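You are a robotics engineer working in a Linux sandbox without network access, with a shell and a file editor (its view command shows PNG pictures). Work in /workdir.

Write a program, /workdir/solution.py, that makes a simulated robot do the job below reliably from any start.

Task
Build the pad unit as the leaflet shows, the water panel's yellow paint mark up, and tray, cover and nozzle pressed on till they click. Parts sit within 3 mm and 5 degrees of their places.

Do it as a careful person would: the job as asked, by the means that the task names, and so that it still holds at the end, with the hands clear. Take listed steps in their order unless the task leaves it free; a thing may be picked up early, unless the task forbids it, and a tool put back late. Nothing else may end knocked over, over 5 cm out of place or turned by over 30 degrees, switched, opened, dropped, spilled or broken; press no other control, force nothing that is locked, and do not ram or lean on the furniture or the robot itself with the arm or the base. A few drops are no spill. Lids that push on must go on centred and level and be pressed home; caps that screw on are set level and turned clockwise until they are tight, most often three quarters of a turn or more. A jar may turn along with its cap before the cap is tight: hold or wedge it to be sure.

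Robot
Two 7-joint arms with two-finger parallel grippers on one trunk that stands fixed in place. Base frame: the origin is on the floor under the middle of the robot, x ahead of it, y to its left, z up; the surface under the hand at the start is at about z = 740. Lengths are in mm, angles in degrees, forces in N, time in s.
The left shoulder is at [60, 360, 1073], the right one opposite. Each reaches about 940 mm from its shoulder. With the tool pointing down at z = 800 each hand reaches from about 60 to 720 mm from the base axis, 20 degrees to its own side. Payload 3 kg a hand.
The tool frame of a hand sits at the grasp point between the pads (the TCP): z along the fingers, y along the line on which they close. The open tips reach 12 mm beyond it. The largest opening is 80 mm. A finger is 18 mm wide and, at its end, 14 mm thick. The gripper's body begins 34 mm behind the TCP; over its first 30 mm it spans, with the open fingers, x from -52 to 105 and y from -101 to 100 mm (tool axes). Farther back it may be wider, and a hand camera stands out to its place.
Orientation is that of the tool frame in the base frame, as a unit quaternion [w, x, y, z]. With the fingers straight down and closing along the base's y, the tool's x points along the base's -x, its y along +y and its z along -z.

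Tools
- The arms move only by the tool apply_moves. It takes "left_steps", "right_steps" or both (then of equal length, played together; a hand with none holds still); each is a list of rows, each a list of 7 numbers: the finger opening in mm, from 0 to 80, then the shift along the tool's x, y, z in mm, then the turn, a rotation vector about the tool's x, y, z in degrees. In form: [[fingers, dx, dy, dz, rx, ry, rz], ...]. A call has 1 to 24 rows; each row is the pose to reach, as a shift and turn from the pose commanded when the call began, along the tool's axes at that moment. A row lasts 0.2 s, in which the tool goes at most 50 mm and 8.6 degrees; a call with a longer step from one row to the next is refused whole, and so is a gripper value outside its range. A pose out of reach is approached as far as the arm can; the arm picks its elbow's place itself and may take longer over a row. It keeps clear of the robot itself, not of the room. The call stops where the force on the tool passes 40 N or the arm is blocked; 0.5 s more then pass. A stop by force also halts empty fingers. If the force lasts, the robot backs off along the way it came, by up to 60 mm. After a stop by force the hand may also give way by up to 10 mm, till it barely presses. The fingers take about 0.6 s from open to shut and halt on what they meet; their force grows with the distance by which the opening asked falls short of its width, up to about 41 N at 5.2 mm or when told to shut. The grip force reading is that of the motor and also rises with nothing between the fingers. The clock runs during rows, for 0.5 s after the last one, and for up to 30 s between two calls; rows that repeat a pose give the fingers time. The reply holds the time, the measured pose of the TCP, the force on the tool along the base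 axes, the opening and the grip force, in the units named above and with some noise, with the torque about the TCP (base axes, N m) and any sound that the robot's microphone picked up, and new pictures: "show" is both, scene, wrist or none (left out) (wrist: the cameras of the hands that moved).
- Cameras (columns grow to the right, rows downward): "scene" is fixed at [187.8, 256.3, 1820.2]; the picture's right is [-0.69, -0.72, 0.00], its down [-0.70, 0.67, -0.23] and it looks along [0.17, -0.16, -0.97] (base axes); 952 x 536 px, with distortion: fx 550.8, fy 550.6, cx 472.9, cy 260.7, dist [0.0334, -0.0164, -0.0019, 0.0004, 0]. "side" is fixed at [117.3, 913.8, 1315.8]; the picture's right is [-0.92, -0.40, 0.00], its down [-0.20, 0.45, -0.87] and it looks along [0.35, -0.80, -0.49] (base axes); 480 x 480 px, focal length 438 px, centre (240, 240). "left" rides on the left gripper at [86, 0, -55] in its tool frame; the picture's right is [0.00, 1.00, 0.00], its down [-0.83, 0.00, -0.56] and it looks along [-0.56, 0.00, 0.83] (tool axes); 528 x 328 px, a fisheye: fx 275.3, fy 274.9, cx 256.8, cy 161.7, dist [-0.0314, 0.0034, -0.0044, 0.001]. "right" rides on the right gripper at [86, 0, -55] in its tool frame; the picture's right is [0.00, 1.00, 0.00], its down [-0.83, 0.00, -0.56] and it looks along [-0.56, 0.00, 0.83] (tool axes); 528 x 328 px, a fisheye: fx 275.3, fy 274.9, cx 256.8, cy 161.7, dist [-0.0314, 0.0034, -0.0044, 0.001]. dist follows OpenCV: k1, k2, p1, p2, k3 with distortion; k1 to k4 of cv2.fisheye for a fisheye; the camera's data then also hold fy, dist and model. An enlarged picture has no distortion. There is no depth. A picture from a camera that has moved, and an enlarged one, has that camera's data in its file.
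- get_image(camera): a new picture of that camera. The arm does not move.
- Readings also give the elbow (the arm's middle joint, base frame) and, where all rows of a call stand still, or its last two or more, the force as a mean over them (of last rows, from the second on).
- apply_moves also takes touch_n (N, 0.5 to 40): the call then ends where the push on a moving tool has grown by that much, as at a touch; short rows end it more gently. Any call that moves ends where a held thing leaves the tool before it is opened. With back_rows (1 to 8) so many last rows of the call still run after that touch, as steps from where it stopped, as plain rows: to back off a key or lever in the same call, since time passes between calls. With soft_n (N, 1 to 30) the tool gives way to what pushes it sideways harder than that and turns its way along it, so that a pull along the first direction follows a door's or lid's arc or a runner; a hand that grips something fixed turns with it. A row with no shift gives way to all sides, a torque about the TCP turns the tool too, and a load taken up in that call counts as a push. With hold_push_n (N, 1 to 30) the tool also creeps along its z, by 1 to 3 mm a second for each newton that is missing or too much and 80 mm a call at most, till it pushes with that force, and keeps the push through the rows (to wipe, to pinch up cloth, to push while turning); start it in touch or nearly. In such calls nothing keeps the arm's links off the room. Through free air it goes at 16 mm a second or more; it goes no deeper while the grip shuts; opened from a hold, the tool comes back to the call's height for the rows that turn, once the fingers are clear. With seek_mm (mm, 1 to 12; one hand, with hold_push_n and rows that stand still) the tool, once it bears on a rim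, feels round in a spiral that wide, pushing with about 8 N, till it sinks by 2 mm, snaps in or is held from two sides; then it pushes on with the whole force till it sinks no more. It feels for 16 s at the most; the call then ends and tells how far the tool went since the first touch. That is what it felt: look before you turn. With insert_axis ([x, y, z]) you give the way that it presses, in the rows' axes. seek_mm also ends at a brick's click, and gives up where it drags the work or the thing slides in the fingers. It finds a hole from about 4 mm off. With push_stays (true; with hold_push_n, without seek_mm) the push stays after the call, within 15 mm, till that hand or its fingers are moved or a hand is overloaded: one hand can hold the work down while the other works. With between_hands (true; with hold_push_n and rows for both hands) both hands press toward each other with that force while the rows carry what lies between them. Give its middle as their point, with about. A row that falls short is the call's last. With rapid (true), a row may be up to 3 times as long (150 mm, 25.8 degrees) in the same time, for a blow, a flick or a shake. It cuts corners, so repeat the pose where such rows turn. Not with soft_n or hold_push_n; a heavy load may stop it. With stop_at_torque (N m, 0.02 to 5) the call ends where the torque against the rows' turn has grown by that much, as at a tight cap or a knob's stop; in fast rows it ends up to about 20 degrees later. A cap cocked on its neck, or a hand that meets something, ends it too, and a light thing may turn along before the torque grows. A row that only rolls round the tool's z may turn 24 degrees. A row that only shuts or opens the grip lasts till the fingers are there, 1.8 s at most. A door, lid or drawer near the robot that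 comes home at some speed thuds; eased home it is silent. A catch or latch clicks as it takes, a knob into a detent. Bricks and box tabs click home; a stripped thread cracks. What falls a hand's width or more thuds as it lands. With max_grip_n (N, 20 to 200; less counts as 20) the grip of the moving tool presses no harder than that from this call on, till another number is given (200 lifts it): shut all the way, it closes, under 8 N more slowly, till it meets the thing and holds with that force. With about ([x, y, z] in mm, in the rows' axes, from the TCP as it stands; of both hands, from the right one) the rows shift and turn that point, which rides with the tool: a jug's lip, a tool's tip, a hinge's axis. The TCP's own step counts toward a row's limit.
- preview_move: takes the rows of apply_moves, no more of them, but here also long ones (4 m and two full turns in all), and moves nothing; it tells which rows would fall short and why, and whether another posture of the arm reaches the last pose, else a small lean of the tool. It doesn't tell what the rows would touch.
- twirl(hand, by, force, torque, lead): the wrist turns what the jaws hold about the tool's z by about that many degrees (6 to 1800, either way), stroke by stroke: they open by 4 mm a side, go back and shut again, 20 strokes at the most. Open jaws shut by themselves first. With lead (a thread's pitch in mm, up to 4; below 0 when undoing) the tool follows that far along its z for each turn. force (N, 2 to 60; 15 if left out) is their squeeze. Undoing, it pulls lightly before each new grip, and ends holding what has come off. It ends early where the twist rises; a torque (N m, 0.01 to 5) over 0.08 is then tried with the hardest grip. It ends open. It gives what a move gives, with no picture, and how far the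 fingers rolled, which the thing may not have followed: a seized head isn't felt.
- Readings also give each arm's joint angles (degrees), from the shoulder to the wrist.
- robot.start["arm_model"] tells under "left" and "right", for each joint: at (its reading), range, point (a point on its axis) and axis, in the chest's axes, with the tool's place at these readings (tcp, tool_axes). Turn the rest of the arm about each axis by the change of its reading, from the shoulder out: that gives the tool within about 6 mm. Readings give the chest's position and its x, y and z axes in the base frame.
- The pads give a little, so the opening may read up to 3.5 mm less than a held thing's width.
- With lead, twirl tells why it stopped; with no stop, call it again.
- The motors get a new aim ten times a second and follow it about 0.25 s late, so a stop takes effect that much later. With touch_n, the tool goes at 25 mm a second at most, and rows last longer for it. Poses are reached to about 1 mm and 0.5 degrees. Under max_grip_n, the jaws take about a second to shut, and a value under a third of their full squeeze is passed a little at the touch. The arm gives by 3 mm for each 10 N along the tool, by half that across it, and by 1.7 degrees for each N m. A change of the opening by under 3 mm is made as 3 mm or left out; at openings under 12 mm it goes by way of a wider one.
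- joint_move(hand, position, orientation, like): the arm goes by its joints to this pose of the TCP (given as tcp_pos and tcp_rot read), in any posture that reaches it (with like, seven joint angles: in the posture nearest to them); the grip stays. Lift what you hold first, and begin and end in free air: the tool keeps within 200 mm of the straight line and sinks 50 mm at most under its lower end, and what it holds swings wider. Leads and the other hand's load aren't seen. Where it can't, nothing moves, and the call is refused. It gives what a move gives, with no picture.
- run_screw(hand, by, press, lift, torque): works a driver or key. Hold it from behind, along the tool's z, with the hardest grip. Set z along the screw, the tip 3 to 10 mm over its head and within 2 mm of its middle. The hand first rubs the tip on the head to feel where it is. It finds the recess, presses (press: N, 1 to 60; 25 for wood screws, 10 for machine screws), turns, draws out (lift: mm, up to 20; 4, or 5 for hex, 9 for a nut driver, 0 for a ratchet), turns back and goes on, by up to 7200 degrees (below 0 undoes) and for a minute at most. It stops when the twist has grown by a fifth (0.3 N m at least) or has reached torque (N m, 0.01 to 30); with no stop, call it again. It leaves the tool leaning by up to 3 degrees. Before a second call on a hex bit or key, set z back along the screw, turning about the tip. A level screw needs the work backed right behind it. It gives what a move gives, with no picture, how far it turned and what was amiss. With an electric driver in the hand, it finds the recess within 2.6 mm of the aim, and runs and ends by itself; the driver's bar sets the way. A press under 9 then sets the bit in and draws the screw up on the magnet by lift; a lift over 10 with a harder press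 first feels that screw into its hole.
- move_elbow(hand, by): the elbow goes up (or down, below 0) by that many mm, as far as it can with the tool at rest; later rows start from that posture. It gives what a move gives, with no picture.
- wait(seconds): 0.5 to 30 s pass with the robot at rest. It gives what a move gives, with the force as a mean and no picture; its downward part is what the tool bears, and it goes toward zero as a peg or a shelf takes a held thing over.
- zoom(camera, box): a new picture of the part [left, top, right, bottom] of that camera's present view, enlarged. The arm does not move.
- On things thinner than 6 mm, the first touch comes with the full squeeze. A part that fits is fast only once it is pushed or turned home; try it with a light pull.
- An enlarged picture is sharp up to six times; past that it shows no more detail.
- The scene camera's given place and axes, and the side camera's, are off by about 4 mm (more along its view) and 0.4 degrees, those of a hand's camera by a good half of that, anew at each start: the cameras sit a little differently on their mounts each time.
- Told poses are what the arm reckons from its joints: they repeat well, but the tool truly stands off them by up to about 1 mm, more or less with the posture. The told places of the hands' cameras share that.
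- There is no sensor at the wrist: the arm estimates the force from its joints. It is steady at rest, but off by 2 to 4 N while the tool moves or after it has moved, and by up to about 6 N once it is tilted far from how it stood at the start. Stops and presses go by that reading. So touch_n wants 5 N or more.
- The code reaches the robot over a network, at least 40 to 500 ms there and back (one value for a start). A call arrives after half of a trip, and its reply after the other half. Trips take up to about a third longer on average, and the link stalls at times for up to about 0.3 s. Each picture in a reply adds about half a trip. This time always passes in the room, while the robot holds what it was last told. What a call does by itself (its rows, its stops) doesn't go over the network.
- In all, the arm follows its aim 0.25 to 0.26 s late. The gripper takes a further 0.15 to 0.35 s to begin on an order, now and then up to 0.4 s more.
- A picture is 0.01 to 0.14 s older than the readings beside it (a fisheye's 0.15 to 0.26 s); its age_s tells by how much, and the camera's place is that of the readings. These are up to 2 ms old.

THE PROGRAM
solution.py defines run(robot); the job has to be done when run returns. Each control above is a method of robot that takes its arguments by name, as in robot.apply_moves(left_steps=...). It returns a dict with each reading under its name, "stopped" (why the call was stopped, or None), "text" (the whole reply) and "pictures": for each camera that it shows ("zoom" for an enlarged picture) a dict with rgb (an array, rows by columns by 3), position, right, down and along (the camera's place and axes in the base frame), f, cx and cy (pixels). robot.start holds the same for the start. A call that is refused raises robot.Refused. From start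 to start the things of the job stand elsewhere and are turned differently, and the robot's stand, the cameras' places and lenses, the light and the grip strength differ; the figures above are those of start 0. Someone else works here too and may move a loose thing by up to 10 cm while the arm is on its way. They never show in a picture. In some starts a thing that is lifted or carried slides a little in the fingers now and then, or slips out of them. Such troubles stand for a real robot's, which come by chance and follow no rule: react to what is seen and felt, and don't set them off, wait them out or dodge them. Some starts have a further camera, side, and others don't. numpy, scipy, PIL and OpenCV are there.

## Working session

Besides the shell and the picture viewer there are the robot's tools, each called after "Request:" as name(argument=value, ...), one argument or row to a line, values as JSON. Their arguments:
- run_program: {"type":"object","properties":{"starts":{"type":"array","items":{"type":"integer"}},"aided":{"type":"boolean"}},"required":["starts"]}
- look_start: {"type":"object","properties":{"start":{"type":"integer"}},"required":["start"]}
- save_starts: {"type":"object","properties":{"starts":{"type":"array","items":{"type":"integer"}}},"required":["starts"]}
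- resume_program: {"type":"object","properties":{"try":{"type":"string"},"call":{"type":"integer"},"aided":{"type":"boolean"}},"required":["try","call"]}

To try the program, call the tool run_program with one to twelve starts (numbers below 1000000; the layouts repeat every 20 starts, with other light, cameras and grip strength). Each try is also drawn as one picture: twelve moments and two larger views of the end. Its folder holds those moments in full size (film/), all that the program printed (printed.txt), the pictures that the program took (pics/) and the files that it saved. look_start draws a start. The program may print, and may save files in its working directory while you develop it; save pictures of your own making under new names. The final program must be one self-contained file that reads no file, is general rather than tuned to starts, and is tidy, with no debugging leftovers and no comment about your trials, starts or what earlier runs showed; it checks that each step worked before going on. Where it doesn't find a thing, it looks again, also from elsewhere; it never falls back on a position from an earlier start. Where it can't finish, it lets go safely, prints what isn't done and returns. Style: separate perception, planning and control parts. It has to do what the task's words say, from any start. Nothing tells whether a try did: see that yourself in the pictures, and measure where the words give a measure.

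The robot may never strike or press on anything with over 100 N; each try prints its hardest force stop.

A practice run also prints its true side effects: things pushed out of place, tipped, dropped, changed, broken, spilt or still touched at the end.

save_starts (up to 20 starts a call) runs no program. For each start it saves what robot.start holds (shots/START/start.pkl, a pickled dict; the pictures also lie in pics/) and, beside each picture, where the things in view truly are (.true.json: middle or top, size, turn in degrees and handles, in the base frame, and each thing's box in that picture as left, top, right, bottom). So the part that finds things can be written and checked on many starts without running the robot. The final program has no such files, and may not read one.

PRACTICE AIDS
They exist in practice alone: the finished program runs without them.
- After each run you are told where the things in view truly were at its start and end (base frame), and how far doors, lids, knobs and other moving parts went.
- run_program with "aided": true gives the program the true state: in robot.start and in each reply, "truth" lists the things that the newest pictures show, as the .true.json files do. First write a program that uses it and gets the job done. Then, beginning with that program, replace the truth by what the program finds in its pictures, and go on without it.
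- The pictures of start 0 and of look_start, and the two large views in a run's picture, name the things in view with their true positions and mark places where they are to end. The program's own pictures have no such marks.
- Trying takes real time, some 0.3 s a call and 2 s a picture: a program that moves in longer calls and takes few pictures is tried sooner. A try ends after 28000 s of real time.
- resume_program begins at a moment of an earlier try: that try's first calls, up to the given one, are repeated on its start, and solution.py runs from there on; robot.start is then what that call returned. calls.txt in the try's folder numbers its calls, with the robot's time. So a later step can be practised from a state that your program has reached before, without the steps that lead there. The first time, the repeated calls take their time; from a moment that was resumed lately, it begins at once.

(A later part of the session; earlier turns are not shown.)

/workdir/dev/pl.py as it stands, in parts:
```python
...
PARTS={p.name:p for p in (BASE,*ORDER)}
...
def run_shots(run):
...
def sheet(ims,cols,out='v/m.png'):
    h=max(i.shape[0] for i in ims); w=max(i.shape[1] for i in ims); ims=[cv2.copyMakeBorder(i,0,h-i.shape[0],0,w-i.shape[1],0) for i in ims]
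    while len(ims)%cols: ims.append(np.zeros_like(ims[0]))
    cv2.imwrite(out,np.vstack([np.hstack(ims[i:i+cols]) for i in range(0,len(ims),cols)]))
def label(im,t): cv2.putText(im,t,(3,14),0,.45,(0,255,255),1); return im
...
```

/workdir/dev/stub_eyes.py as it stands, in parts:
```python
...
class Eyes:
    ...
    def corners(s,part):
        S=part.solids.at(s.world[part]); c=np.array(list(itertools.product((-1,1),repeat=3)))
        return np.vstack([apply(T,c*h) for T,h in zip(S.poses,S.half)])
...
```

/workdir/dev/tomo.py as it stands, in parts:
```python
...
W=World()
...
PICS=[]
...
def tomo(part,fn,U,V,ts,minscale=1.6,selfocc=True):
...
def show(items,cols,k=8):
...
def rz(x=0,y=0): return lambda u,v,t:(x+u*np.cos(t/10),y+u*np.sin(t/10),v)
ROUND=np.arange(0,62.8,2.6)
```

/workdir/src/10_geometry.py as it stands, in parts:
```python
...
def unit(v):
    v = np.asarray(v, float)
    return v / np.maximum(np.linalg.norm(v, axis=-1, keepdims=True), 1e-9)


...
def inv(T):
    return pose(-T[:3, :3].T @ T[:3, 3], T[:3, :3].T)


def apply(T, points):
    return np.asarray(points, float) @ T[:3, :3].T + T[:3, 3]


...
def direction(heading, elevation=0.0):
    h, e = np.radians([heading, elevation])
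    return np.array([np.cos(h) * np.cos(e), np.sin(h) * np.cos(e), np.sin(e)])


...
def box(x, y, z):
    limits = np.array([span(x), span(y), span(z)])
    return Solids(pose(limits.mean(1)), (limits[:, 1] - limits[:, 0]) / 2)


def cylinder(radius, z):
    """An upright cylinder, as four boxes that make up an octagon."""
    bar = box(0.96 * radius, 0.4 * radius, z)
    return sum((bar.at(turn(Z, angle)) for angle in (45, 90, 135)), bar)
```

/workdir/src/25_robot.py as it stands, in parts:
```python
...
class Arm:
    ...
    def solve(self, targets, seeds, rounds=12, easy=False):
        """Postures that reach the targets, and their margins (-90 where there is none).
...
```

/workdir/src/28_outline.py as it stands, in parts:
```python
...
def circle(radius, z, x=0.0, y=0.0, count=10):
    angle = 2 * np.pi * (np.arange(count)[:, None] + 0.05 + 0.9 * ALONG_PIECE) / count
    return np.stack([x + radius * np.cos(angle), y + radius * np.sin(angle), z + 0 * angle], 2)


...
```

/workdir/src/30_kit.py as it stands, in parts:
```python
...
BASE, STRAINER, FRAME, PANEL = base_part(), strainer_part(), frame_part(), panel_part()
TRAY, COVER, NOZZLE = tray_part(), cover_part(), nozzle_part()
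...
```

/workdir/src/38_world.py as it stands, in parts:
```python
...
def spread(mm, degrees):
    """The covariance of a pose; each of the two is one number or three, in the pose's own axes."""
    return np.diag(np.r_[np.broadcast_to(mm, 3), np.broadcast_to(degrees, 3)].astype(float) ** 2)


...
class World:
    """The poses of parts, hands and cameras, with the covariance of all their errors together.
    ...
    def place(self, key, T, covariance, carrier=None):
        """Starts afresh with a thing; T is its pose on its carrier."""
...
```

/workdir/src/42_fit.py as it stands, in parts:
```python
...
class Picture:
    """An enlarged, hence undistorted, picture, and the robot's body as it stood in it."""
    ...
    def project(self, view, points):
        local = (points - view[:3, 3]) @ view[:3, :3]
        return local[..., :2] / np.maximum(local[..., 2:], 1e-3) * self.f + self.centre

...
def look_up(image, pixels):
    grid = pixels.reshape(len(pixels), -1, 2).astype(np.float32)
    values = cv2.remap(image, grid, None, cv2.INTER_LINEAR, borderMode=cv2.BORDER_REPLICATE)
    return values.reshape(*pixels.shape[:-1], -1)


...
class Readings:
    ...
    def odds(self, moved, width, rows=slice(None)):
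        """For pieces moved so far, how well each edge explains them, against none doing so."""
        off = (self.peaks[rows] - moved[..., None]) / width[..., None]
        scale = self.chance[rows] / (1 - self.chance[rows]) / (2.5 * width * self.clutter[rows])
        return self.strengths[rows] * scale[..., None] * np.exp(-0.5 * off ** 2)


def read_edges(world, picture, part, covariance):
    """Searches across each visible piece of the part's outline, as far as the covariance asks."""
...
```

View /workdir/v/t.png

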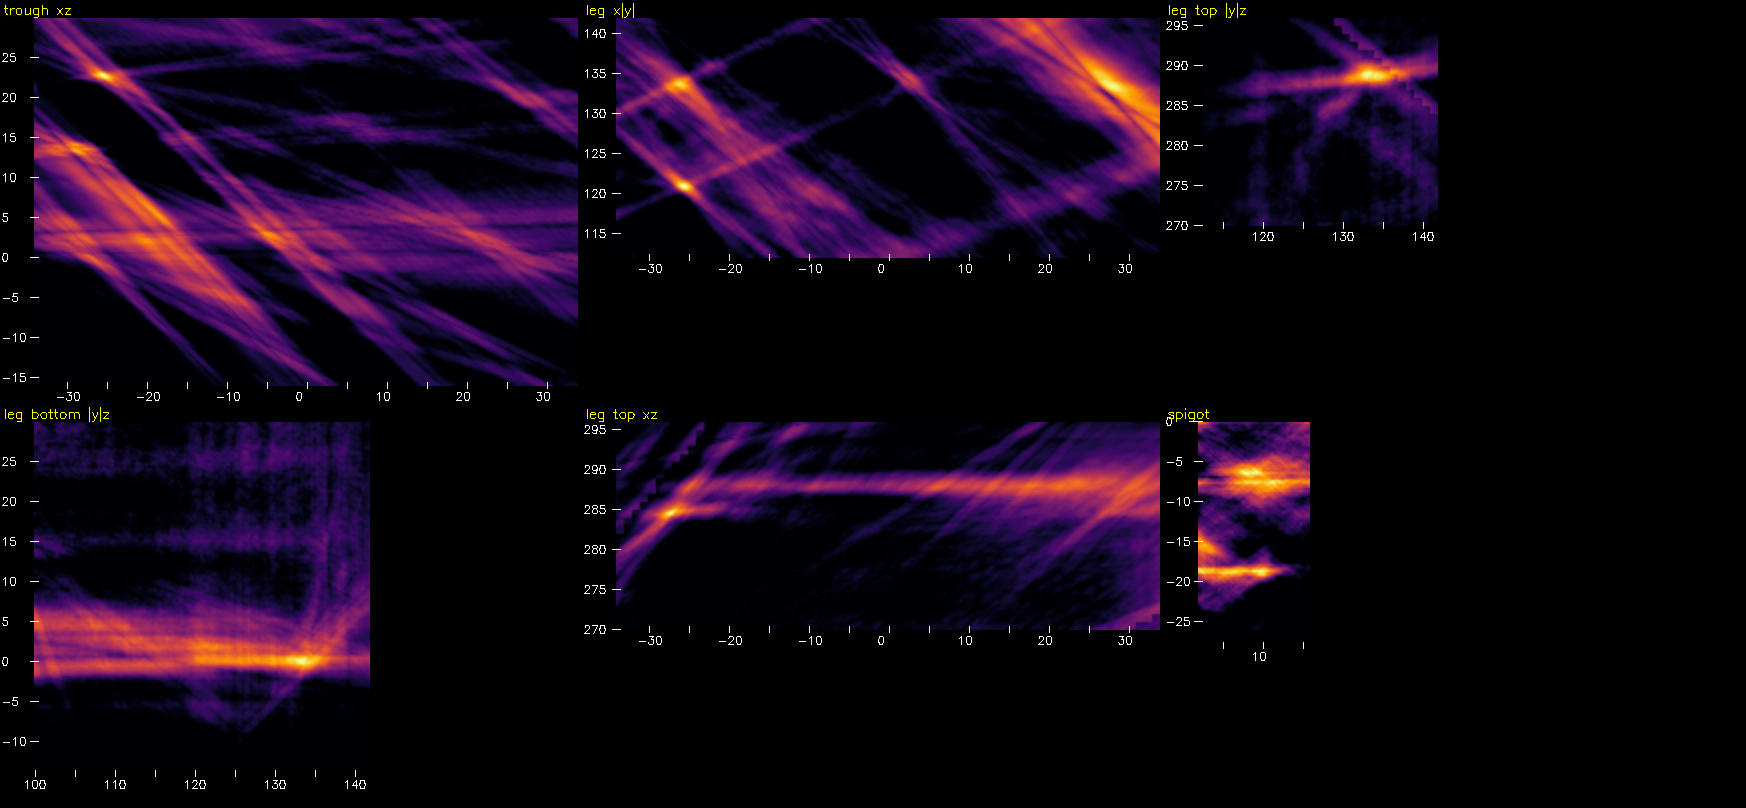

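View /workdir/v/m.png

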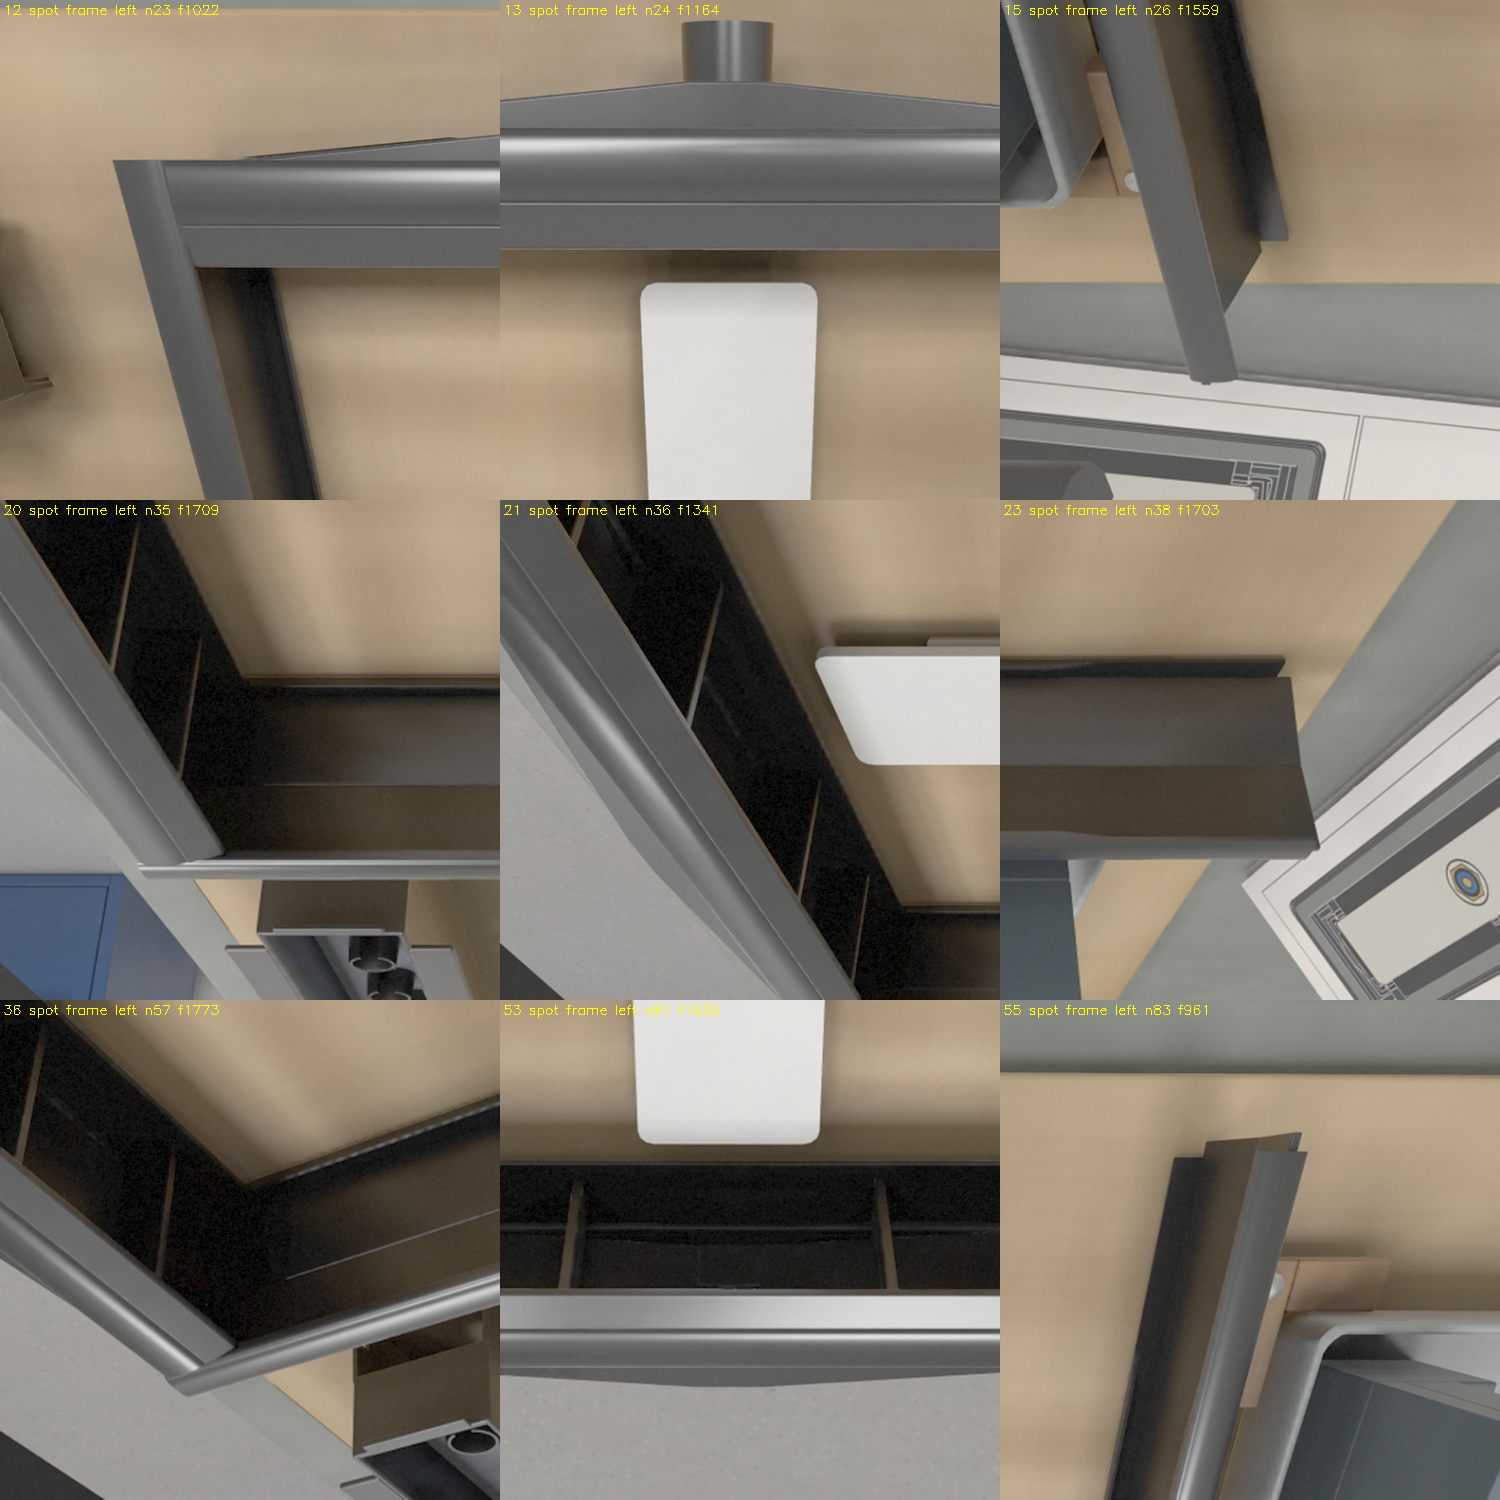

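```bash
cd /workdir && export OMP_NUM_THREADS=1 && cat > dev/rect.py <<'EOF'
def rect(i,part,fn,u,v,k=8,gamma=.55):
    s,p,C,G=[x for x in PICS if x[0]['name'].endswith('/%d'%i)][0]
    U=np.arange(*u,1/k); V=np.arange(*v,1/k)[::-1]; uu,vv=np.meshgrid(U,V)
    A=apply(W[part],np.stack(np.broadcast_arrays(*fn(uu,vv)),-1)); g=look_up(p.rgb,p.project(C,A))[...,::-1]
    g=(255*(g/255.)**gamma).astype(np.uint8); g=cv2.copyMakeBorder(g,18,18,34,4,0)
    for x in range(int(np.ceil(U[0]/5)*5),int(U[-1])+1,5):
        px=int(round(34+(x-U[0])*k))
        if x%10==0: cv2.putText(g,str(x),(px-12,g.shape[0]-4),0,.38,(255,255,255))
        for y in range(int(np.ceil(V[-1]/5)*5),int(V[0])+1,5):
            py=int(round(18+(V[0]-y)*k)); cv2.circle(g,(px,py),1,(0,0,255) if x%10 or y%10 else (0,255,255),-1); cv2.putText(g,str(y),(1,py+4),0,.38,(255,255,255))
    return label(g,'%d %s'%(i,part.name))
EOF
cat > /tmp/a.py <<'EOF'
exec(open('/workdir/dev/tomo.py').read()); exec(open('/workdir/dev/rect.py').read())
N=dict(selfocc=False,minscale=1.3)
show([('cover |y|z',COVER,lambda u,v,t:(abs(t)-200,np.sign(t)*u,v),(112,134),(-32,-10),np.r_[186:215:5,-214:-185:5],N),
('boss',COVER,rz(),(2,18),(-24,6),ROUND,N),
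('strainer',STRAINER,rz(),(10,24),(-4,30),ROUND,N),
('tube1',TRAY,rz(0,19),(3,14),(-32,-8),ROUND,N),
('tube3',TRAY,rz(0,95),(3,14),(-32,-8),ROUND,N),
('tray tubes y',TRAY,lambda u,v,t:(t,u,v),(0,110),(-30,-8),[-1.5,0,1.5],N),
],6,8)
sheet([rect(62,TRAY,lambda u,v:(-22.3,u,v),(-140,-90),(-56,6),7),rect(58,TRAY,lambda u,v:(u,v,0),(-40,40),(-140,-75),7),rect(111,NOZZLE,lambda u,v:(0,v,u),(-22,36),(-16,16),9),rect(112,NOZZLE,lambda u,v:(0,v,u),(-22,36),(-16,16),9),
rect(21,COVER,lambda u,v:(-23+46*(u>999),u,v),(-135,-90),(-34,-8),9),rect(18,COVER,lambda u,v:(0,u,v),(-25,25),(-25,8),9)],3,'v/t.png')
EOF
time python /tmp/a.py
```

```text
cover |y|z [(127.25, -18.25, 0.52), (132.5, -23.5, 0.41), (126.0, -12.25, 0.37)]
boss [(5.75, -2.5, 0.53), (13.75, -1.25, 0.38), (4.5, -8.75, 0.32), (2.0, -7.75, 0.32), (2.0, -10.75, 0.31)]
strainer [(15.75, 23.5, 0.61), (18.5, 0.75, 0.4), (19.25, 19.75, 0.4)]
tube1 [(6.75, -15.75, 0.55), (8.75, -24.25, 0.5)]
tube3 [(6.5, -16.5, 0.54)]
tray tubes y [(87.5, -14.75, 0.6), (49.75, -14.5, 0.59), (86.0, -25.25, 0.55), (24.75, -24.75, 0.55), (87.5, -17.25, 0.55), (12.25, -14.75, 0.55), (65.5, -25.0, 0.54), (62.5, -25.25, 0.54), (88.75, -16.75, 0.54), (102.25, -27.75, 0.52), (100.25, -25.0, 0.52), (49.25, -27.5, 0.52), (27.75, -25.25, 0.52), (64.0, -27.25, 0.52)]
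real	0m6.299s
user	0m5.342s
sys	0m0.574s
```

View /workdir/v/t.png

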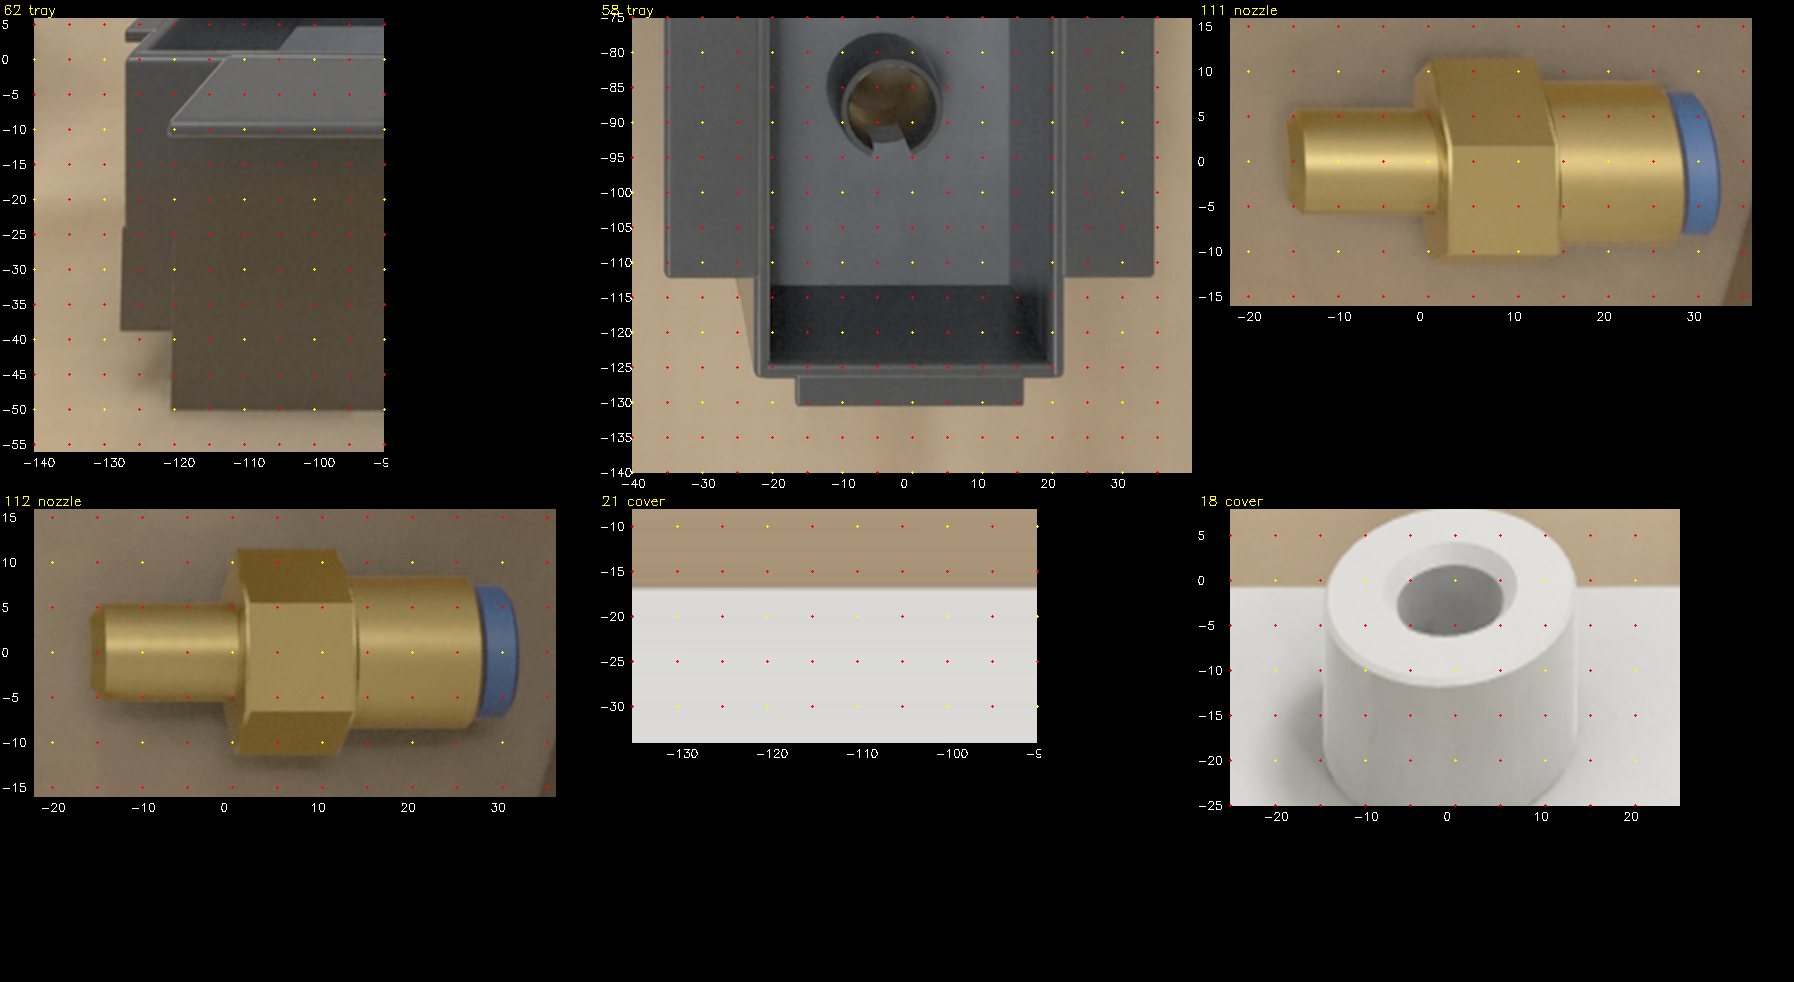

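```bash
cd /workdir && export OMP_NUM_THREADS=1 && cat > src/28_outline.py <<'EOF'
# ==================================================================================================
# Outlines: the edges by which a thing is known in a picture, cut into short pieces
# ==================================================================================================

PIECE_POINTS = 12
ALONG_PIECE = np.linspace(0.05, 0.95, PIECE_POINTS)


def straight(a, b, longest=18.0):
    """A straight edge, as an array by piece, point and coordinate."""
    a, b = np.array(a, float), np.array(b, float)
    count = int(np.ceil(np.linalg.norm(b - a) / longest))
    return a + (b - a) * ((np.arange(count)[:, None] + ALONG_PIECE) / count)[..., None]


def chain(*corners):
    return [straight(a, b) for a, b in zip(corners, corners[1:])]


def circle(radius, z, y=0.0, count=10):
    angle = 2 * np.pi * (np.arange(count)[:, None] + ALONG_PIECE) / count
    return np.stack([radius * np.cos(angle), y + radius * np.sin(angle), z + 0 * angle], 2)


def mirrored(edges, *normals):
    for normal in normals:
        edges = edges + [edge * (1 - 2 * normal) for edge in edges]
    return edges


def bar(section, along):
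    """A rounded, convex bar, given by points round one end and the way to the other end."""
    return np.array([section, np.add(section, along)], float)


def barrel(radius, low, high, top_radius=None):
    return np.array([circle(r, z, count=4).reshape(-1, 3) for r, z in ((radius, low), (top_radius or radius, high))])


class Outline:
    """`body` is what blocks the view, and `tone` tells whether the thing is darker (-1) or lighter (1)
    than what is usually behind it. A ragged thing is known by its pattern, not by sharp edges."""

    def __init__(self, body, edges, bars=(), tone=0, ragged=False):
        self.body, self.edges, self.bars, self.tone, self.ragged = body, edges, bars, tone, ragged

    def pieces(self, eye):
        """All pieces as seen from a point in the thing's own axes, and the edge that each is on."""
        edges = list(self.edges)
        for first, last in self.bars:
            along = unit((last - first).mean(0))
            across = unit(np.cross(along, first.mean(0) - eye))
            depth = (first - eye) @ np.cross(across, along)
            bearing = (first - eye) @ across / depth.clip(1e-3)
            for n in (bearing.argmin(), bearing.argmax()) if depth.min() > 0 else ():
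                edges.append(straight(first[n], last[n], np.clip(np.linalg.norm(last[n] - first[n]) / 3, 6, 18)))
        return np.concatenate(edges), np.repeat(np.arange(len(edges)), [len(edge) for edge in edges])


EOF
cat > src/29_shapes.py <<'EOF'
def base_outline():
    post = (box(36, (110, 145.3), (5, 45)) + box(36, (137, 145.3), (45, 101))
            + box((29.7, 36), (122, 145.3), (45, 101)).mirrored(X)
            + box(36, (142, 145.3), (101, 105)) + box((33.5, 36), (122, 145.3), (101, 105)).mirrored(X))
    pan = box(49, 157, (0, 5)) + box((47.2, 50), 156, (0, 35)).mirrored(X) + box(46, (157.2, 160), (0, 35)).mirrored(Y)
    along = (chain((36, 145.3, 35), (36, 145.3, 105), (36, 122, 105), (36, 122, 45), (36, 110, 45), (36, 110, 6))
             + chain((29.7, 137, 45), (29.7, 122, 45), (29.7, 122, 100.5), (29.7, 137, 100.5), (29.7, 137, 45))
             + [straight((x, 0, z), (x, 148, z)) for x, z in ((49.8, 34.8), (47.2, 34.8), (50, 2))])
    across = [straight((-x, y, z), (x, y, z)) for x, y, z in (
        (36, 145.3, 105), (29.7, 137, 100), (29.7, 137, 45), (36, 110, 45), (36, 110, 5), (38, 160, 34.8))]
    drain = [circle(23.8, 14.5), circle(20, 14), circle(10.8, 6)]
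    return Outline(pan + post.mirrored(Y), mirrored(along, X, Y) + mirrored(across, Y) + drain)


def strainer_outline():
    rings = [circle(18.9, 23.5), circle(15.75, 23.7), circle(18.3, 0.6)]
    return Outline(cylinder(18.6, (0, 24)), rings, [barrel(18.6, 2, 22.5, 19.1)])


def frame_outline():
    leg = (box((25.5, 28), (120.7, 133.4), (0, 284.7)).mirrored(X) + box(25.5, (128, 130), (0, 288))
           + box(13, (130, 133), (0, 288)))
    trough = (box((24, 26), 121, (0, 22.7)) + box((26, 28), 121, (3, 13))).mirrored(X) + box(24, 128, (0, 2))
    body = leg.mirrored(Y) + trough + box(19, 70, (-2.5, 0)) + box(19, 35, (-5.5, 0)) + cylinder(7.7, (-18.8, 0))
    flange = [(25.2, 120.7, 0), (26, 120.7, 0), (27.7, 123.7, 0), (28.3, 127, 0), (27.7, 130.4, 0), (26.3, 133.4, 0),
              (25.4, 133.4, 0)]
    wall = [(24.5, 0, 22.7), (25.8, 0, 22.7), (28.2, 0, 11), (28.3, 0, 7), (27.2, 0, 3.5), (25, 0, 1), (21, 0, 0)]
    ends = (chain((26, 120.7, 284.7), (26.3, 133.4, 284.7)) + chain((24, 128, 288), (0, 133.8, 288))
            + chain((26.3, 122, 0), (26.3, 133.4, 0)) + chain((19, 100, -0.7), (19, 8, -7)))
    apex = [straight((0, 134.3, 0), (0, 134.3, 288))]
    return Outline(body, mirrored(ends, X, Y) + mirrored(apex, Y) + [circle(7.7, -18.8, count=6)],
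                   mirrored([bar(flange, 284.7 * Z), bar(wall, 120.5 * Y)], X, Y) + [barrel(7.7, -18.5, -8)], tone=-1)


def panel_outline():
    x, y, z = 20.5, 126.5, 123
    edges = (mirrored([straight((x, y, -z), (x, y, z), 36)], X, Y) + mirrored([straight((x, -y, z), (x, y, z), 36)], X, Z)
             + mirrored([straight((-x, y, z), (x, y, z), 45)], Y, Z))
    return Outline(box(x, y, z), edges, ragged=True)


def tray_outline():
    tubes = np.arange(-2.5, 3) * 37.7
    body = (box((20.5, 22), 126.6, (-38.5, 0)).mirrored(X) + box((20.5, 22), 120.3, (-50, -38)).mirrored(X)
            + box(20.5, (125.2, 126.6), (-27, 0)).mirrored(Y) + box(20.5, 125.5, (-27.5, -25.5))
            + box((-35, -22), 112, (-1.8, 0)) + box((22, 35), (3.5, 112), (-1.8, 0)).mirrored(Y)
            + box(16.3, (126.6, 131.3), (-3.4, -1.6)).mirrored(Y))
    body = sum((box(7, (y - 7, y + 7), (-25.5, -15.5)) for y in tubes), body)
    corner = (chain((22, 112, 0), (22, 126.6, 0), (22, 126.8, -38.5), (22, 120.3, -38.5), (22, 120.3, -50), (22, 0, -50))
              + chain((20.6, 0, -0.2), (20.6, 125, -0.2)) + chain((20.5, 0, -25.5), (20.5, 125, -25.5)))
    end = [straight((-x, y, z), (x, y, z)) for x, y, z in ((20.5, 125.2, -25.5), (20.5, 125.4, -0.2), (22, 126.6, -27))]
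    lips = [bar([(35, 4, -0.3), (34.6, 4, 0), (34.8, 4, -1.7), (22, 4, -1)], 108 * Y),
            bar([(22, 112, -0.1), (22, 112, -1.7), (22, 100, -1)], 13 * X)]
    tab = bar([(-16.3, 131.3, -1.7), (-16.3, 131.3, -3.3), (-16.3, 120, -2.5)], 32.6 * X)
    notch = mirrored([straight((23, 3.3, -0.3), (35, 3.3, -0.3))], Y)
    edges = mirrored(corner, X, Y) + mirrored(end, Y) + notch + [circle(8.8, -25.3, y, 6) for y in tubes]
    return Outline(body, edges, mirrored(lips, X, Y) + mirrored([tab], Y), tone=-1)


def cover_outline():
    body = box(23.2, 127.2, (-20, -17.2)) + box((18, 20), 110, (-27, -20)).mirrored(X) + cylinder(13.7, (-17.2, 0))
    plate = (mirrored([straight((23.2, -122, z), (23.2, 122, z)) for z in (-17.3, -19.9)], X)
             + mirrored([straight((-18, 127.2, z), (18, 127.2, z)) for z in (-17.3, -19.9)], Y))
    rings = [circle(13.6, -0.3), circle(7.5, 0), circle(5.75, -2.3, count=8), circle(13.9, -17.2)]
    return Outline(body, plate + rings, [barrel(13.9, -16.5, -1.5, 13.7)], tone=1)


def nozzle_outline():
    body = cylinder(5.5, (-16, 0)) + cylinder(10.8, (0, 12)) + cylinder(8.5, (12, 26)) + cylinder(7.3, (26, 30))
    rings = [circle(radius, z, count=6) for radius, z in ((4.7, -16), (10.5, 0), (10.5, 12), (8.3, 26), (7.1, 30))]
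    nut = bar([11.5 * direction(angle) + 0.8 * Z for angle in range(30, 360, 60)], 10.4 * Z)
    return Outline(body, rings, [barrel(5.5, -14.5, -0.5), nut, barrel(8.5, 12.5, 25.5), barrel(7.3, 26.5, 29.5)])


EOF
cp /tmp/bundle_cam.pkl /tmp/bundle_old.pkl; time python dev/p2.py cam | tail -32 | cut -c1-220
```

```text
019_start7/17 left 8 off [ 1.11  0.45  0.32 -0.   -0.05  0.05] cam-tool [-0.75  0.5   0.22] {'base': 0.73, 'strainer': 0.59, 'frame': 0.63, 'tray': 0.55, 'cover': 0.76}
019_start7/25 left 8 off [-0.83 -0.65  1.31 -0.04 -0.02 -0.04] cam-tool [-0.91 -0.05  0.57] {'base': 0.47, 'strainer': 0.3, 'frame': 0.68, 'tray': 0.56, 'cover': 0.76}
019_start7/33 left 8 off [-0.15  0.32  0.64  0.01 -0.03  0.05] cam-tool [-0.21  0.7   0.09] {'base': 0.79, 'strainer': 0.66, 'frame': 0.72, 'tray': 0.73, 'cover': 0.76}
019_start7/41 left 8 off [-1.08  0.29 -0.51 -0.05 -0.02 -0.07] cam-tool [-0.7   0.25  0.11] {'base': 0.63, 'frame': 0.62, 'tray': 0.76, 'cover': 0.83}
019_start7/49 left 8 off [-0.07  0.12  0.8  -0.05  0.03 -0.01] cam-tool [-0.08  0.06  0.11] {'base': 0.52, 'frame': 0.85, 'tray': 0.66, 'cover': 0.83}
019_start7/57 left 4 off [-1.41  0.42  0.08  0.03 -0.03 -0.  ] cam-tool [-0.66 -0.4   0.04] {'base': 0.43, 'frame': 0.72, 'tray': 0.79}
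019_start7/61 left 4 off [ 0.26 -0.44  0.18 -0.01  0.01  0.02] cam-tool [-0.37  0.06  0.73] {'base': 0.63, 'strainer': 0.86, 'frame': 0.21, 'tray': 0.69, 'nozzle': 0.76}
019_start7/65 left 4 off [ 0.71  1.02 -0.49 -0.03  0.02  0.06] cam-tool [-0.73  0.28  0.09] {'base': 0.73, 'strainer': 0.85, 'tray': 0.73, 'nozzle': 0.77}
019_start7/69 left 4 off [ 0.68  0.05  0.44 -0.05 -0.01 -0.05] cam-tool [-0.54  0.35  0.28] {'base': 0.54, 'strainer': 0.82, 'tray': 0.76}
019_start7/73 left 4 off [-0.06 -0.57 -1.03  0.02  0.03 -0.02] cam-tool [0.2  0.16 0.6 ] {'base': 0.84, 'frame': 0.44, 'tray': 0.63, 'nozzle': 0.75}
019_start7/77 left 4 off [ 0.59  0.05 -1.24 -0.01  0.05 -0.01] cam-tool [-0.53  0.62  0.47] {'base': 0.81, 'strainer': 0.64, 'nozzle': 0.81}
019_start7/81 left 4 off [ 0.72 -0.35 -1.28  0.11  0.    0.01] cam-tool [0.09 0.03 0.54] {'base': 0.75, 'strainer': 0.75, 'frame': 0.6, 'tray': 0.82, 'nozzle': 0.76}
019_start7/85 left 4 off [ 0.78 -0.34 -1.19  0.07  0.09  0.  ] cam-tool [-0.22  0.49  0.21] {'base': 0.74, 'strainer': 0.77, 'frame': 0.55, 'tray': 0.82, 'nozzle': 0.78}
019_start7/89 right 4 off [-0.86 -0.2   0.6   0.01  0.04 -0.03] cam-tool [ 0.46 -0.43  0.25] {'base': 0.54, 'frame': 0.57, 'tray': 0.66}
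019_start7/93 right 4 off [-0.55  0.18  0.72  0.05  0.    0.02] cam-tool [ 0.36 -0.34  0.38] {'base': 0.59, 'frame': 0.5, 'tray': 0.71}
019_start7/97 right 4 off [ 1.01 -0.2   0.75 -0.04  0.03  0.02] cam-tool [-0.69  0.66  0.19] {'base': 0.86, 'tray': 0.58}
019_start7/101 right 4 off [ 0.32  0.91 -0.59 -0.04  0.   -0.01] cam-tool [ 0.2  -0.67  0.42] {'base': 0.69, 'frame': 0.3, 'tray': 0.63, 'cover': 0.87, 'nozzle': 0.52}
019_start7/105 right 4 off [ 0.85 -0.48 -0.59 -0.03 -0.11  0.01] cam-tool [-0.19  0.94  0.33] {'base': 0.75, 'strainer': 0.73, 'frame': 0.74, 'tray': 0.77, 'cover': 0.35, 'nozzle': 0.8}
019_start7/109 right 2 off [-0.06  0.16 -1.11 -0.    0.01  0.  ] cam-tool [ 0.72 -0.09  0.45] {'strainer': 0.8}
019_start7/111 right 1 off [ 0.02 -0.37 -0.39  0.01  0.    0.  ] cam-tool [0.08 0.4  0.89] {'nozzle': 0.84}
019_start7/112 right 2 off [-0.22  0.02 -0.72 -0.01 -0.01  0.01] cam-tool [ 0.3  -0.02  1.29] {'nozzle': 0.84}
019_start7/114 left 1 off [ 0.94  0.57 -0.06 -0.03  0.04 -0.  ] cam-tool [-0.81  0.27  0.36] {'base': 0.74, 'strainer': 0.79, 'nozzle': 0.8}
019_start7/115 left 1 off [ 0.38  0.83 -0.67 -0.05 -0.   -0.02] cam-tool [-0.67  0.01  0.47] {'base': 0.77, 'strainer': 0.84, 'tray': 0.7, 'nozzle': 0.77}
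rms [0.72 0.48 0.76 0.04 0.04 0.03]
left [ 1.46 -1.84  3.13  0.23  0.02  0.03]
right [ 0.51  1.7  -2.06  0.17 -0.   -0.04]
base [-0.1  -0.05  0.04 -0.01  0.05  0.  ]
strainer [ 0.61  0.65 -0.05  0.   -0.01 -0.03]
frame [-0.11 -1.08 -2.25  0.03  0.01 -0.06]
tray [ 0.77 -0.25 -0.1   0.01 -0.06 -0.01]
cover [-1.28 -0.25  0.05 -0.01  0.01 -0.02]
nozzle [-0.02 -0.61 -0.05 -0.31 -0.04 -0.01]
real	0m24.859s
user	0m22.732s
sys	0m0.944s
```

```bash
cd /workdir && export OMP_NUM_THREADS=1 && cat > dev/p3.py <<'EOF'
exec(open('/workdir/dev/pl.py').read())
import collections
S=[s for s in run_shots('019_start7') if s['cam']!='scene']
cams,P=pickle.load(open('/tmp/bundle_cam.pkl','rb'))
W=World()
for k,T in P.items(): W.place(PARTS[k],T,spread(.3,0))
acc=collections.defaultdict(list)
for s in S:
    W.place('c',cams[s['name']],spread(0,0)); pic=Picture(s['pic'],'c',s['screens'])
    for part in W.parts:
        if part is PANEL: continue
        r=read_edges(W,pic,part,W.covariance)
        if r is None: continue
        d=r.debug; ways=d[:,8:11]; pt=d[:,11:14]; sc=np.linalg.norm(ways,axis=1)
        o=r.odds(np.zeros(len(sc)),sc*.7); j=o.argmax(1); pk=r.peaks[np.arange(len(j)),j]; ok=o.max(1)>.7
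        pcs,edge=part.outline.pieces(apply(inv(W[part]),W['c'][:3,3]))
        for i in range(len(sc)):
            if sc[i]<2: continue
            e=pcs[edge==d[i,0]]; dv=np.abs(unit(e[-1,-1]-e[0,0])); w=ways[i]/sc[i]
            curved=np.linalg.norm(np.cross(unit(e[0,1]-e[0,0]),unit(e[0,-1]-e[0,-2])))>.01
            if curved or part in(STRAINER,NOZZLE) or (part is COVER and dv[2]>.9):
                c=e.reshape(-1,3).mean(0) if curved else np.zeros(3); rad=(pt[i]-c)*[1,1,0]; key=('r' if curved else 'barrel',round(float(np.linalg.norm(rad)),1 if curved else 0),round(float(e[...,2].mean()),1)); w=np.array([w@unit(rad),0,w[2]])
            else:
                m=e.reshape(-1,3).mean(0); sg=np.r_[np.sign(pt[i,:2]+1e-6),1]; w=w*sg; key=('xyz'[dv.argmax()],*[round(float(v),1) for v in np.delete(np.r_[np.abs(m[:2]),m[2]],dv.argmax())])
            acc[part.name,key].append([*w,pk[i]/sc[i],ok[i],r.weight[i],d[i,1]!=0])
for (n,key),v in sorted(acc.items()):
    v=np.array(v); g=v[v[:,4]>0]
    if len(v)<8: continue
    A=g[:,:3]*g[:,5:6]**.5; b=g[:,3]*g[:,5]**.5; x=np.linalg.solve(A.T@A+.5*np.eye(3),A.T@b)
    print(n,key,'n',len(v),'sil %.1f found %.2f'%(v[:,6].mean(),v[:,4].mean()),x,'rms %.2f'%np.sqrt(np.mean((g[:,:3]@x-g[:,3])**2)) if len(g) else '', '<<<' if np.abs(x).max()>.3 else '')
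EOF
python dev/p3.py
```

```text
base ('r', 10.8, 6.0) n 71 sil 0.0 found 1.00 [0.05 0.   0.06] rms 0.10 
base ('r', 20.0, 14.0) n 75 sil 0.0 found 0.89 [-0.35  0.   -0.3 ] rms 0.24 <<<
base ('r', 23.8, 14.5) n 74 sil 0.0 found 0.95 [-0.16  0.    0.5 ] rms 0.18 <<<
base ('x', 110.0, 5.0) n 50 sil 0.0 found 0.98 [-0.    0.13  0.91] rms 0.20 <<<
base ('x', 110.0, 45.0) n 52 sil 0.0 found 1.00 [-0.    0.07  0.13] rms 0.20 
base ('x', 137.0, 45.0) n 30 sil 0.0 found 0.80 [-0.    0.42  0.47] rms 0.18 <<<
base ('x', 137.0, 100.0) n 57 sil 0.0 found 0.98 [ 0.    0.09 -0.25] rms 0.12 
base ('x', 145.3, 105.0) n 61 sil 0.8 found 0.97 [-0.    0.16 -0.35] rms 0.15 <<<
base ('x', 160.0, 34.8) n 17 sil 0.5 found 0.82 [ 0.   -0.25 -0.17] rms 0.28 
base ('y', 29.7, 45.0) n 11 sil 0.0 found 0.91 [ 0.21 -0.    0.3 ] rms 0.26 <<<
base ('y', 29.7, 100.5) n 26 sil 0.0 found 0.96 [-0.22 -0.    0.11] rms 0.12 
base ('y', 36.0, 45.0) n 24 sil 0.0 found 0.88 [-0.38  0.    0.37] rms 0.19 <<<
base ('y', 36.0, 105.0) n 52 sil 0.6 found 1.00 [-0.17  0.   -0.47] rms 0.20 <<<
base ('y', 47.2, 34.8) n 271 sil 0.0 found 0.96 [-0.01 -0.    0.28] rms 0.32 
base ('y', 49.8, 34.8) n 269 sil 0.6 found 0.96 [-0.09  0.    0.42] rms 0.20 <<<
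base ('y', 50.0, 2.0) n 140 sil 1.0 found 0.99 [-0.05  0.    0.29] rms 0.34 
base ('z', 29.7, 122.0) n 96 sil 0.1 found 0.98 [-0.12 -0.1  -0.  ] rms 0.21 
base ('z', 29.7, 137.0) n 45 sil 0.0 found 0.89 [-0.08  0.05  0.  ] rms 0.19 
base ('z', 36.0, 110.0) n 88 sil 0.0 found 0.95 [-0.32 -0.    0.  ] rms 0.32 <<<
base ('z', 36.0, 122.0) n 98 sil 0.4 found 0.96 [-0.17  0.08 -0.  ] rms 0.25 
base ('z', 36.0, 145.3) n 71 sil 0.5 found 0.94 [-0.05  0.09  0.  ] rms 0.19 
cover ('barrel', 14.0, -9.0) n 35 sil 0.0 found 0.57 [0.05 0.   0.  ] rms 0.39 
cover ('r', 7.5, 0.0) n 70 sil 0.0 found 0.57 [-0.21  0.   -0.24] rms 0.27 
cover ('r', 13.6, -0.3) n 65 sil 0.2 found 0.69 [-0.08  0.   -0.56] rms 0.30 <<<
cover ('r', 13.9, -17.2) n 33 sil 0.0 found 0.64 [-0.07  0.    0.05] rms 0.36 
cover ('x', 127.2, -19.9) n 13 sil 1.0 found 1.00 [-0.   -0.7   0.75] rms 0.36 <<<
cover ('x', 127.2, -17.3) n 31 sil 1.0 found 1.00 [-0.   -0.64  0.4 ] rms 0.32 <<<
cover ('y', 23.2, -19.9) n 120 sil 0.9 found 0.98 [-0.07 -0.    0.14] rms 0.22 
cover ('y', 23.2, -17.3) n 162 sil 0.7 found 0.88 [-0.2   0.    0.22] rms 0.18 
frame ('r', 7.7, -18.8) n 17 sil 1.0 found 0.88 [0.48 0.   0.13] rms 0.21 <<<
frame ('x', 130.9, 288.0) n 15 sil 1.0 found 0.87 [0.09 0.35 0.48] rms 0.32 <<<
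frame ('y', 19.0, -3.8) n 69 sil 0.8 found 0.72 [-0.72  0.02 -0.26] rms 0.51 <<<
frame ('y', 21.0, 0.0) n 32 sil 0.4 found 0.50 [-0.04 -0.    0.27] rms 0.18 
frame ('y', 24.5, 22.7) n 78 sil 0.0 found 0.63 [ 0.29 -0.    0.16] rms 0.16 
frame ('y', 25.8, 22.7) n 107 sil 1.0 found 1.00 [ 0.07  0.   -0.17] rms 0.19 
frame ('y', 26.3, 0.0) n 12 sil 0.9 found 1.00 [-0.18 -0.    0.29] rms 0.31 
frame ('z', 0.0, 134.3) n 74 sil 0.2 found 0.41 [0.41 0.22 0.  ] rms 0.49 <<<
frame ('z', 25.2, 120.7) n 86 sil 0.0 found 0.76 [ 0.03  0.09 -0.  ] rms 0.27 
frame ('z', 25.4, 133.4) n 72 sil 0.1 found 0.72 [ 0.36  0.15 -0.  ] rms 0.33 <<<
frame ('z', 26.0, 120.7) n 92 sil 0.7 found 0.82 [0.94 0.55 0.  ] rms 0.29 <<<
frame ('z', 26.3, 133.4) n 133 sil 0.9 found 0.94 [-0.07  0.11  0.  ] rms 0.28 
frame ('z', 27.7, 130.4) n 9 sil 0.0 found 1.00 [-0.05 -0.02 -0.  ] rms 0.21 
nozzle ('barrel', 5.0, -7.5) n 24 sil 0.8 found 1.00 [-0.1  0.  -0. ] rms 0.12 
nozzle ('barrel', 6.0, -7.5) n 18 sil 0.8 found 1.00 [-0.09  0.    0.  ] rms 0.17 
nozzle ('barrel', 8.0, 19.0) n 13 sil 1.0 found 1.00 [-0.08  0.    0.  ] rms 0.15 
nozzle ('barrel', 9.0, 19.0) n 17 sil 1.0 found 1.00 [-0.17  0.    0.  ] rms 0.18 
nozzle ('barrel', 11.0, 6.0) n 14 sil 1.0 found 1.00 [-0.15  0.    0.  ] rms 0.35 
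nozzle ('barrel', 12.0, 6.0) n 17 sil 1.0 found 1.00 [-0.05  0.    0.  ] rms 0.19 
nozzle ('r', 4.7, -16.0) n 45 sil 0.7 found 0.93 [-0.49  0.    0.24] rms 0.35 <<<
nozzle ('r', 7.1, 30.0) n 13 sil 1.0 found 1.00 [ 0.1   0.   -0.04] rms 0.14 
nozzle ('r', 8.3, 26.0) n 15 sil 0.5 found 1.00 [-0.17  0.   -0.21] rms 0.12 
nozzle ('r', 10.5, 0.0) n 30 sil 0.4 found 0.80 [-0.32  0.   -0.14] rms 0.30 <<<
nozzle ('r', 10.5, 12.0) n 14 sil 0.1 found 0.71 [ 0.1   0.   -0.16] rms 0.22 
strainer ('barrel', 19.0, 12.3) n 41 sil 1.0 found 1.00 [ 0.06  0.   -0.  ] rms 0.19 
strainer ('r', 15.7, 23.7) n 18 sil 0.0 found 1.00 [-0.07  0.   -0.06] rms 0.16 
strainer ('r', 15.8, 23.7) n 42 sil 0.0 found 1.00 [-0.16  0.    0.18] rms 0.20 
strainer ('r', 18.3, 0.6) n 21 sil 1.0 found 1.00 [-0.25  0.   -0.31] rms 0.35 <<<
strainer ('r', 18.9, 23.5) n 59 sil 0.7 found 1.00 [-0.14  0.   -0.15] rms 0.22 
tray ('r', 8.8, -25.3) n 189 sil 0.0 found 0.83 [-0.27  0.    0.72] rms 0.23 <<<
tray ('x', 3.3, -0.3) n 22 sil 0.9 found 0.95 [-0.    0.05 -0.28] rms 0.28 
tray ('x', 112.0, -1.7) n 22 sil 0.7 found 0.91 [-0.    0.12  0.11] rms 0.09 
tray ('x', 112.0, -0.1) n 103 sil 0.8 found 0.95 [ 0.    0.18 -0.23] rms 0.25 
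tray ('x', 120.0, -2.5) n 54 sil 0.0 found 0.07 [ 0.    0.42 -0.17] rms 0.31 <<<
tray ('x', 125.2, -25.5) n 25 sil 0.0 found 0.76 [-0.    0.13  0.58] rms 0.23 <<<
tray ('x', 125.4, -0.2) n 55 sil 0.0 found 0.45 [-0.    0.11 -0.46] rms 0.39 <<<
tray ('x', 126.6, -27.0) n 10 sil 0.8 found 0.90 [ 0.    0.35 -0.3 ] rms 0.37 <<<
tray ('x', 131.3, -3.3) n 13 sil 0.4 found 0.38 [-0.  0. -0.] rms 0.01 
tray ('x', 131.3, -1.7) n 44 sil 1.0 found 1.00 [-0.   -0.39  0.95] rms 0.29 <<<
tray ('y', 20.5, -25.5) n 148 sil 0.0 found 0.89 [0.07 0.   0.8 ] rms 0.18 <<<
tray ('y', 20.6, -0.2) n 283 sil 0.0 found 0.38 [-0.22 -0.    0.07] rms 0.30 
tray ('y', 22.0, -50.0) n 47 sil 1.0 found 0.79 [1.07 0.   0.5 ] rms 0.12 <<<
tray ('y', 22.0, -38.5) n 13 sil 1.0 found 1.00 [ 0.54  0.   -0.12] rms 0.23 <<<
tray ('y', 22.0, -1.0) n 240 sil 0.0 found 0.33 [-0.11 -0.    0.26] rms 0.37 
tray ('y', 22.0, 0.0) n 39 sil 0.6 found 0.72 [ 0.07 -0.   -0.51] rms 0.38 <<<
tray ('y', 34.6, 0.0) n 14 sil 1.0 found 1.00 [ 0.08 -0.    0.15] rms 0.05 
tray ('y', 34.8, -1.7) n 45 sil 0.4 found 0.82 [ 0.18 -0.    0.1 ] rms 0.14 
tray ('y', 35.0, -0.3) n 189 sil 1.0 found 1.00 [ 0.08  0.   -0.32] rms 0.14 <<<
tray ('z', 22.0, 120.3) n 12 sil 1.0 found 1.00 [ 0.5  -0.26  0.  ] rms 0.19 <<<
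tray ('z', 22.0, 126.7) n 64 sil 0.7 found 0.84 [ 0.16 -0.   -0.  ] rms 0.37 
```

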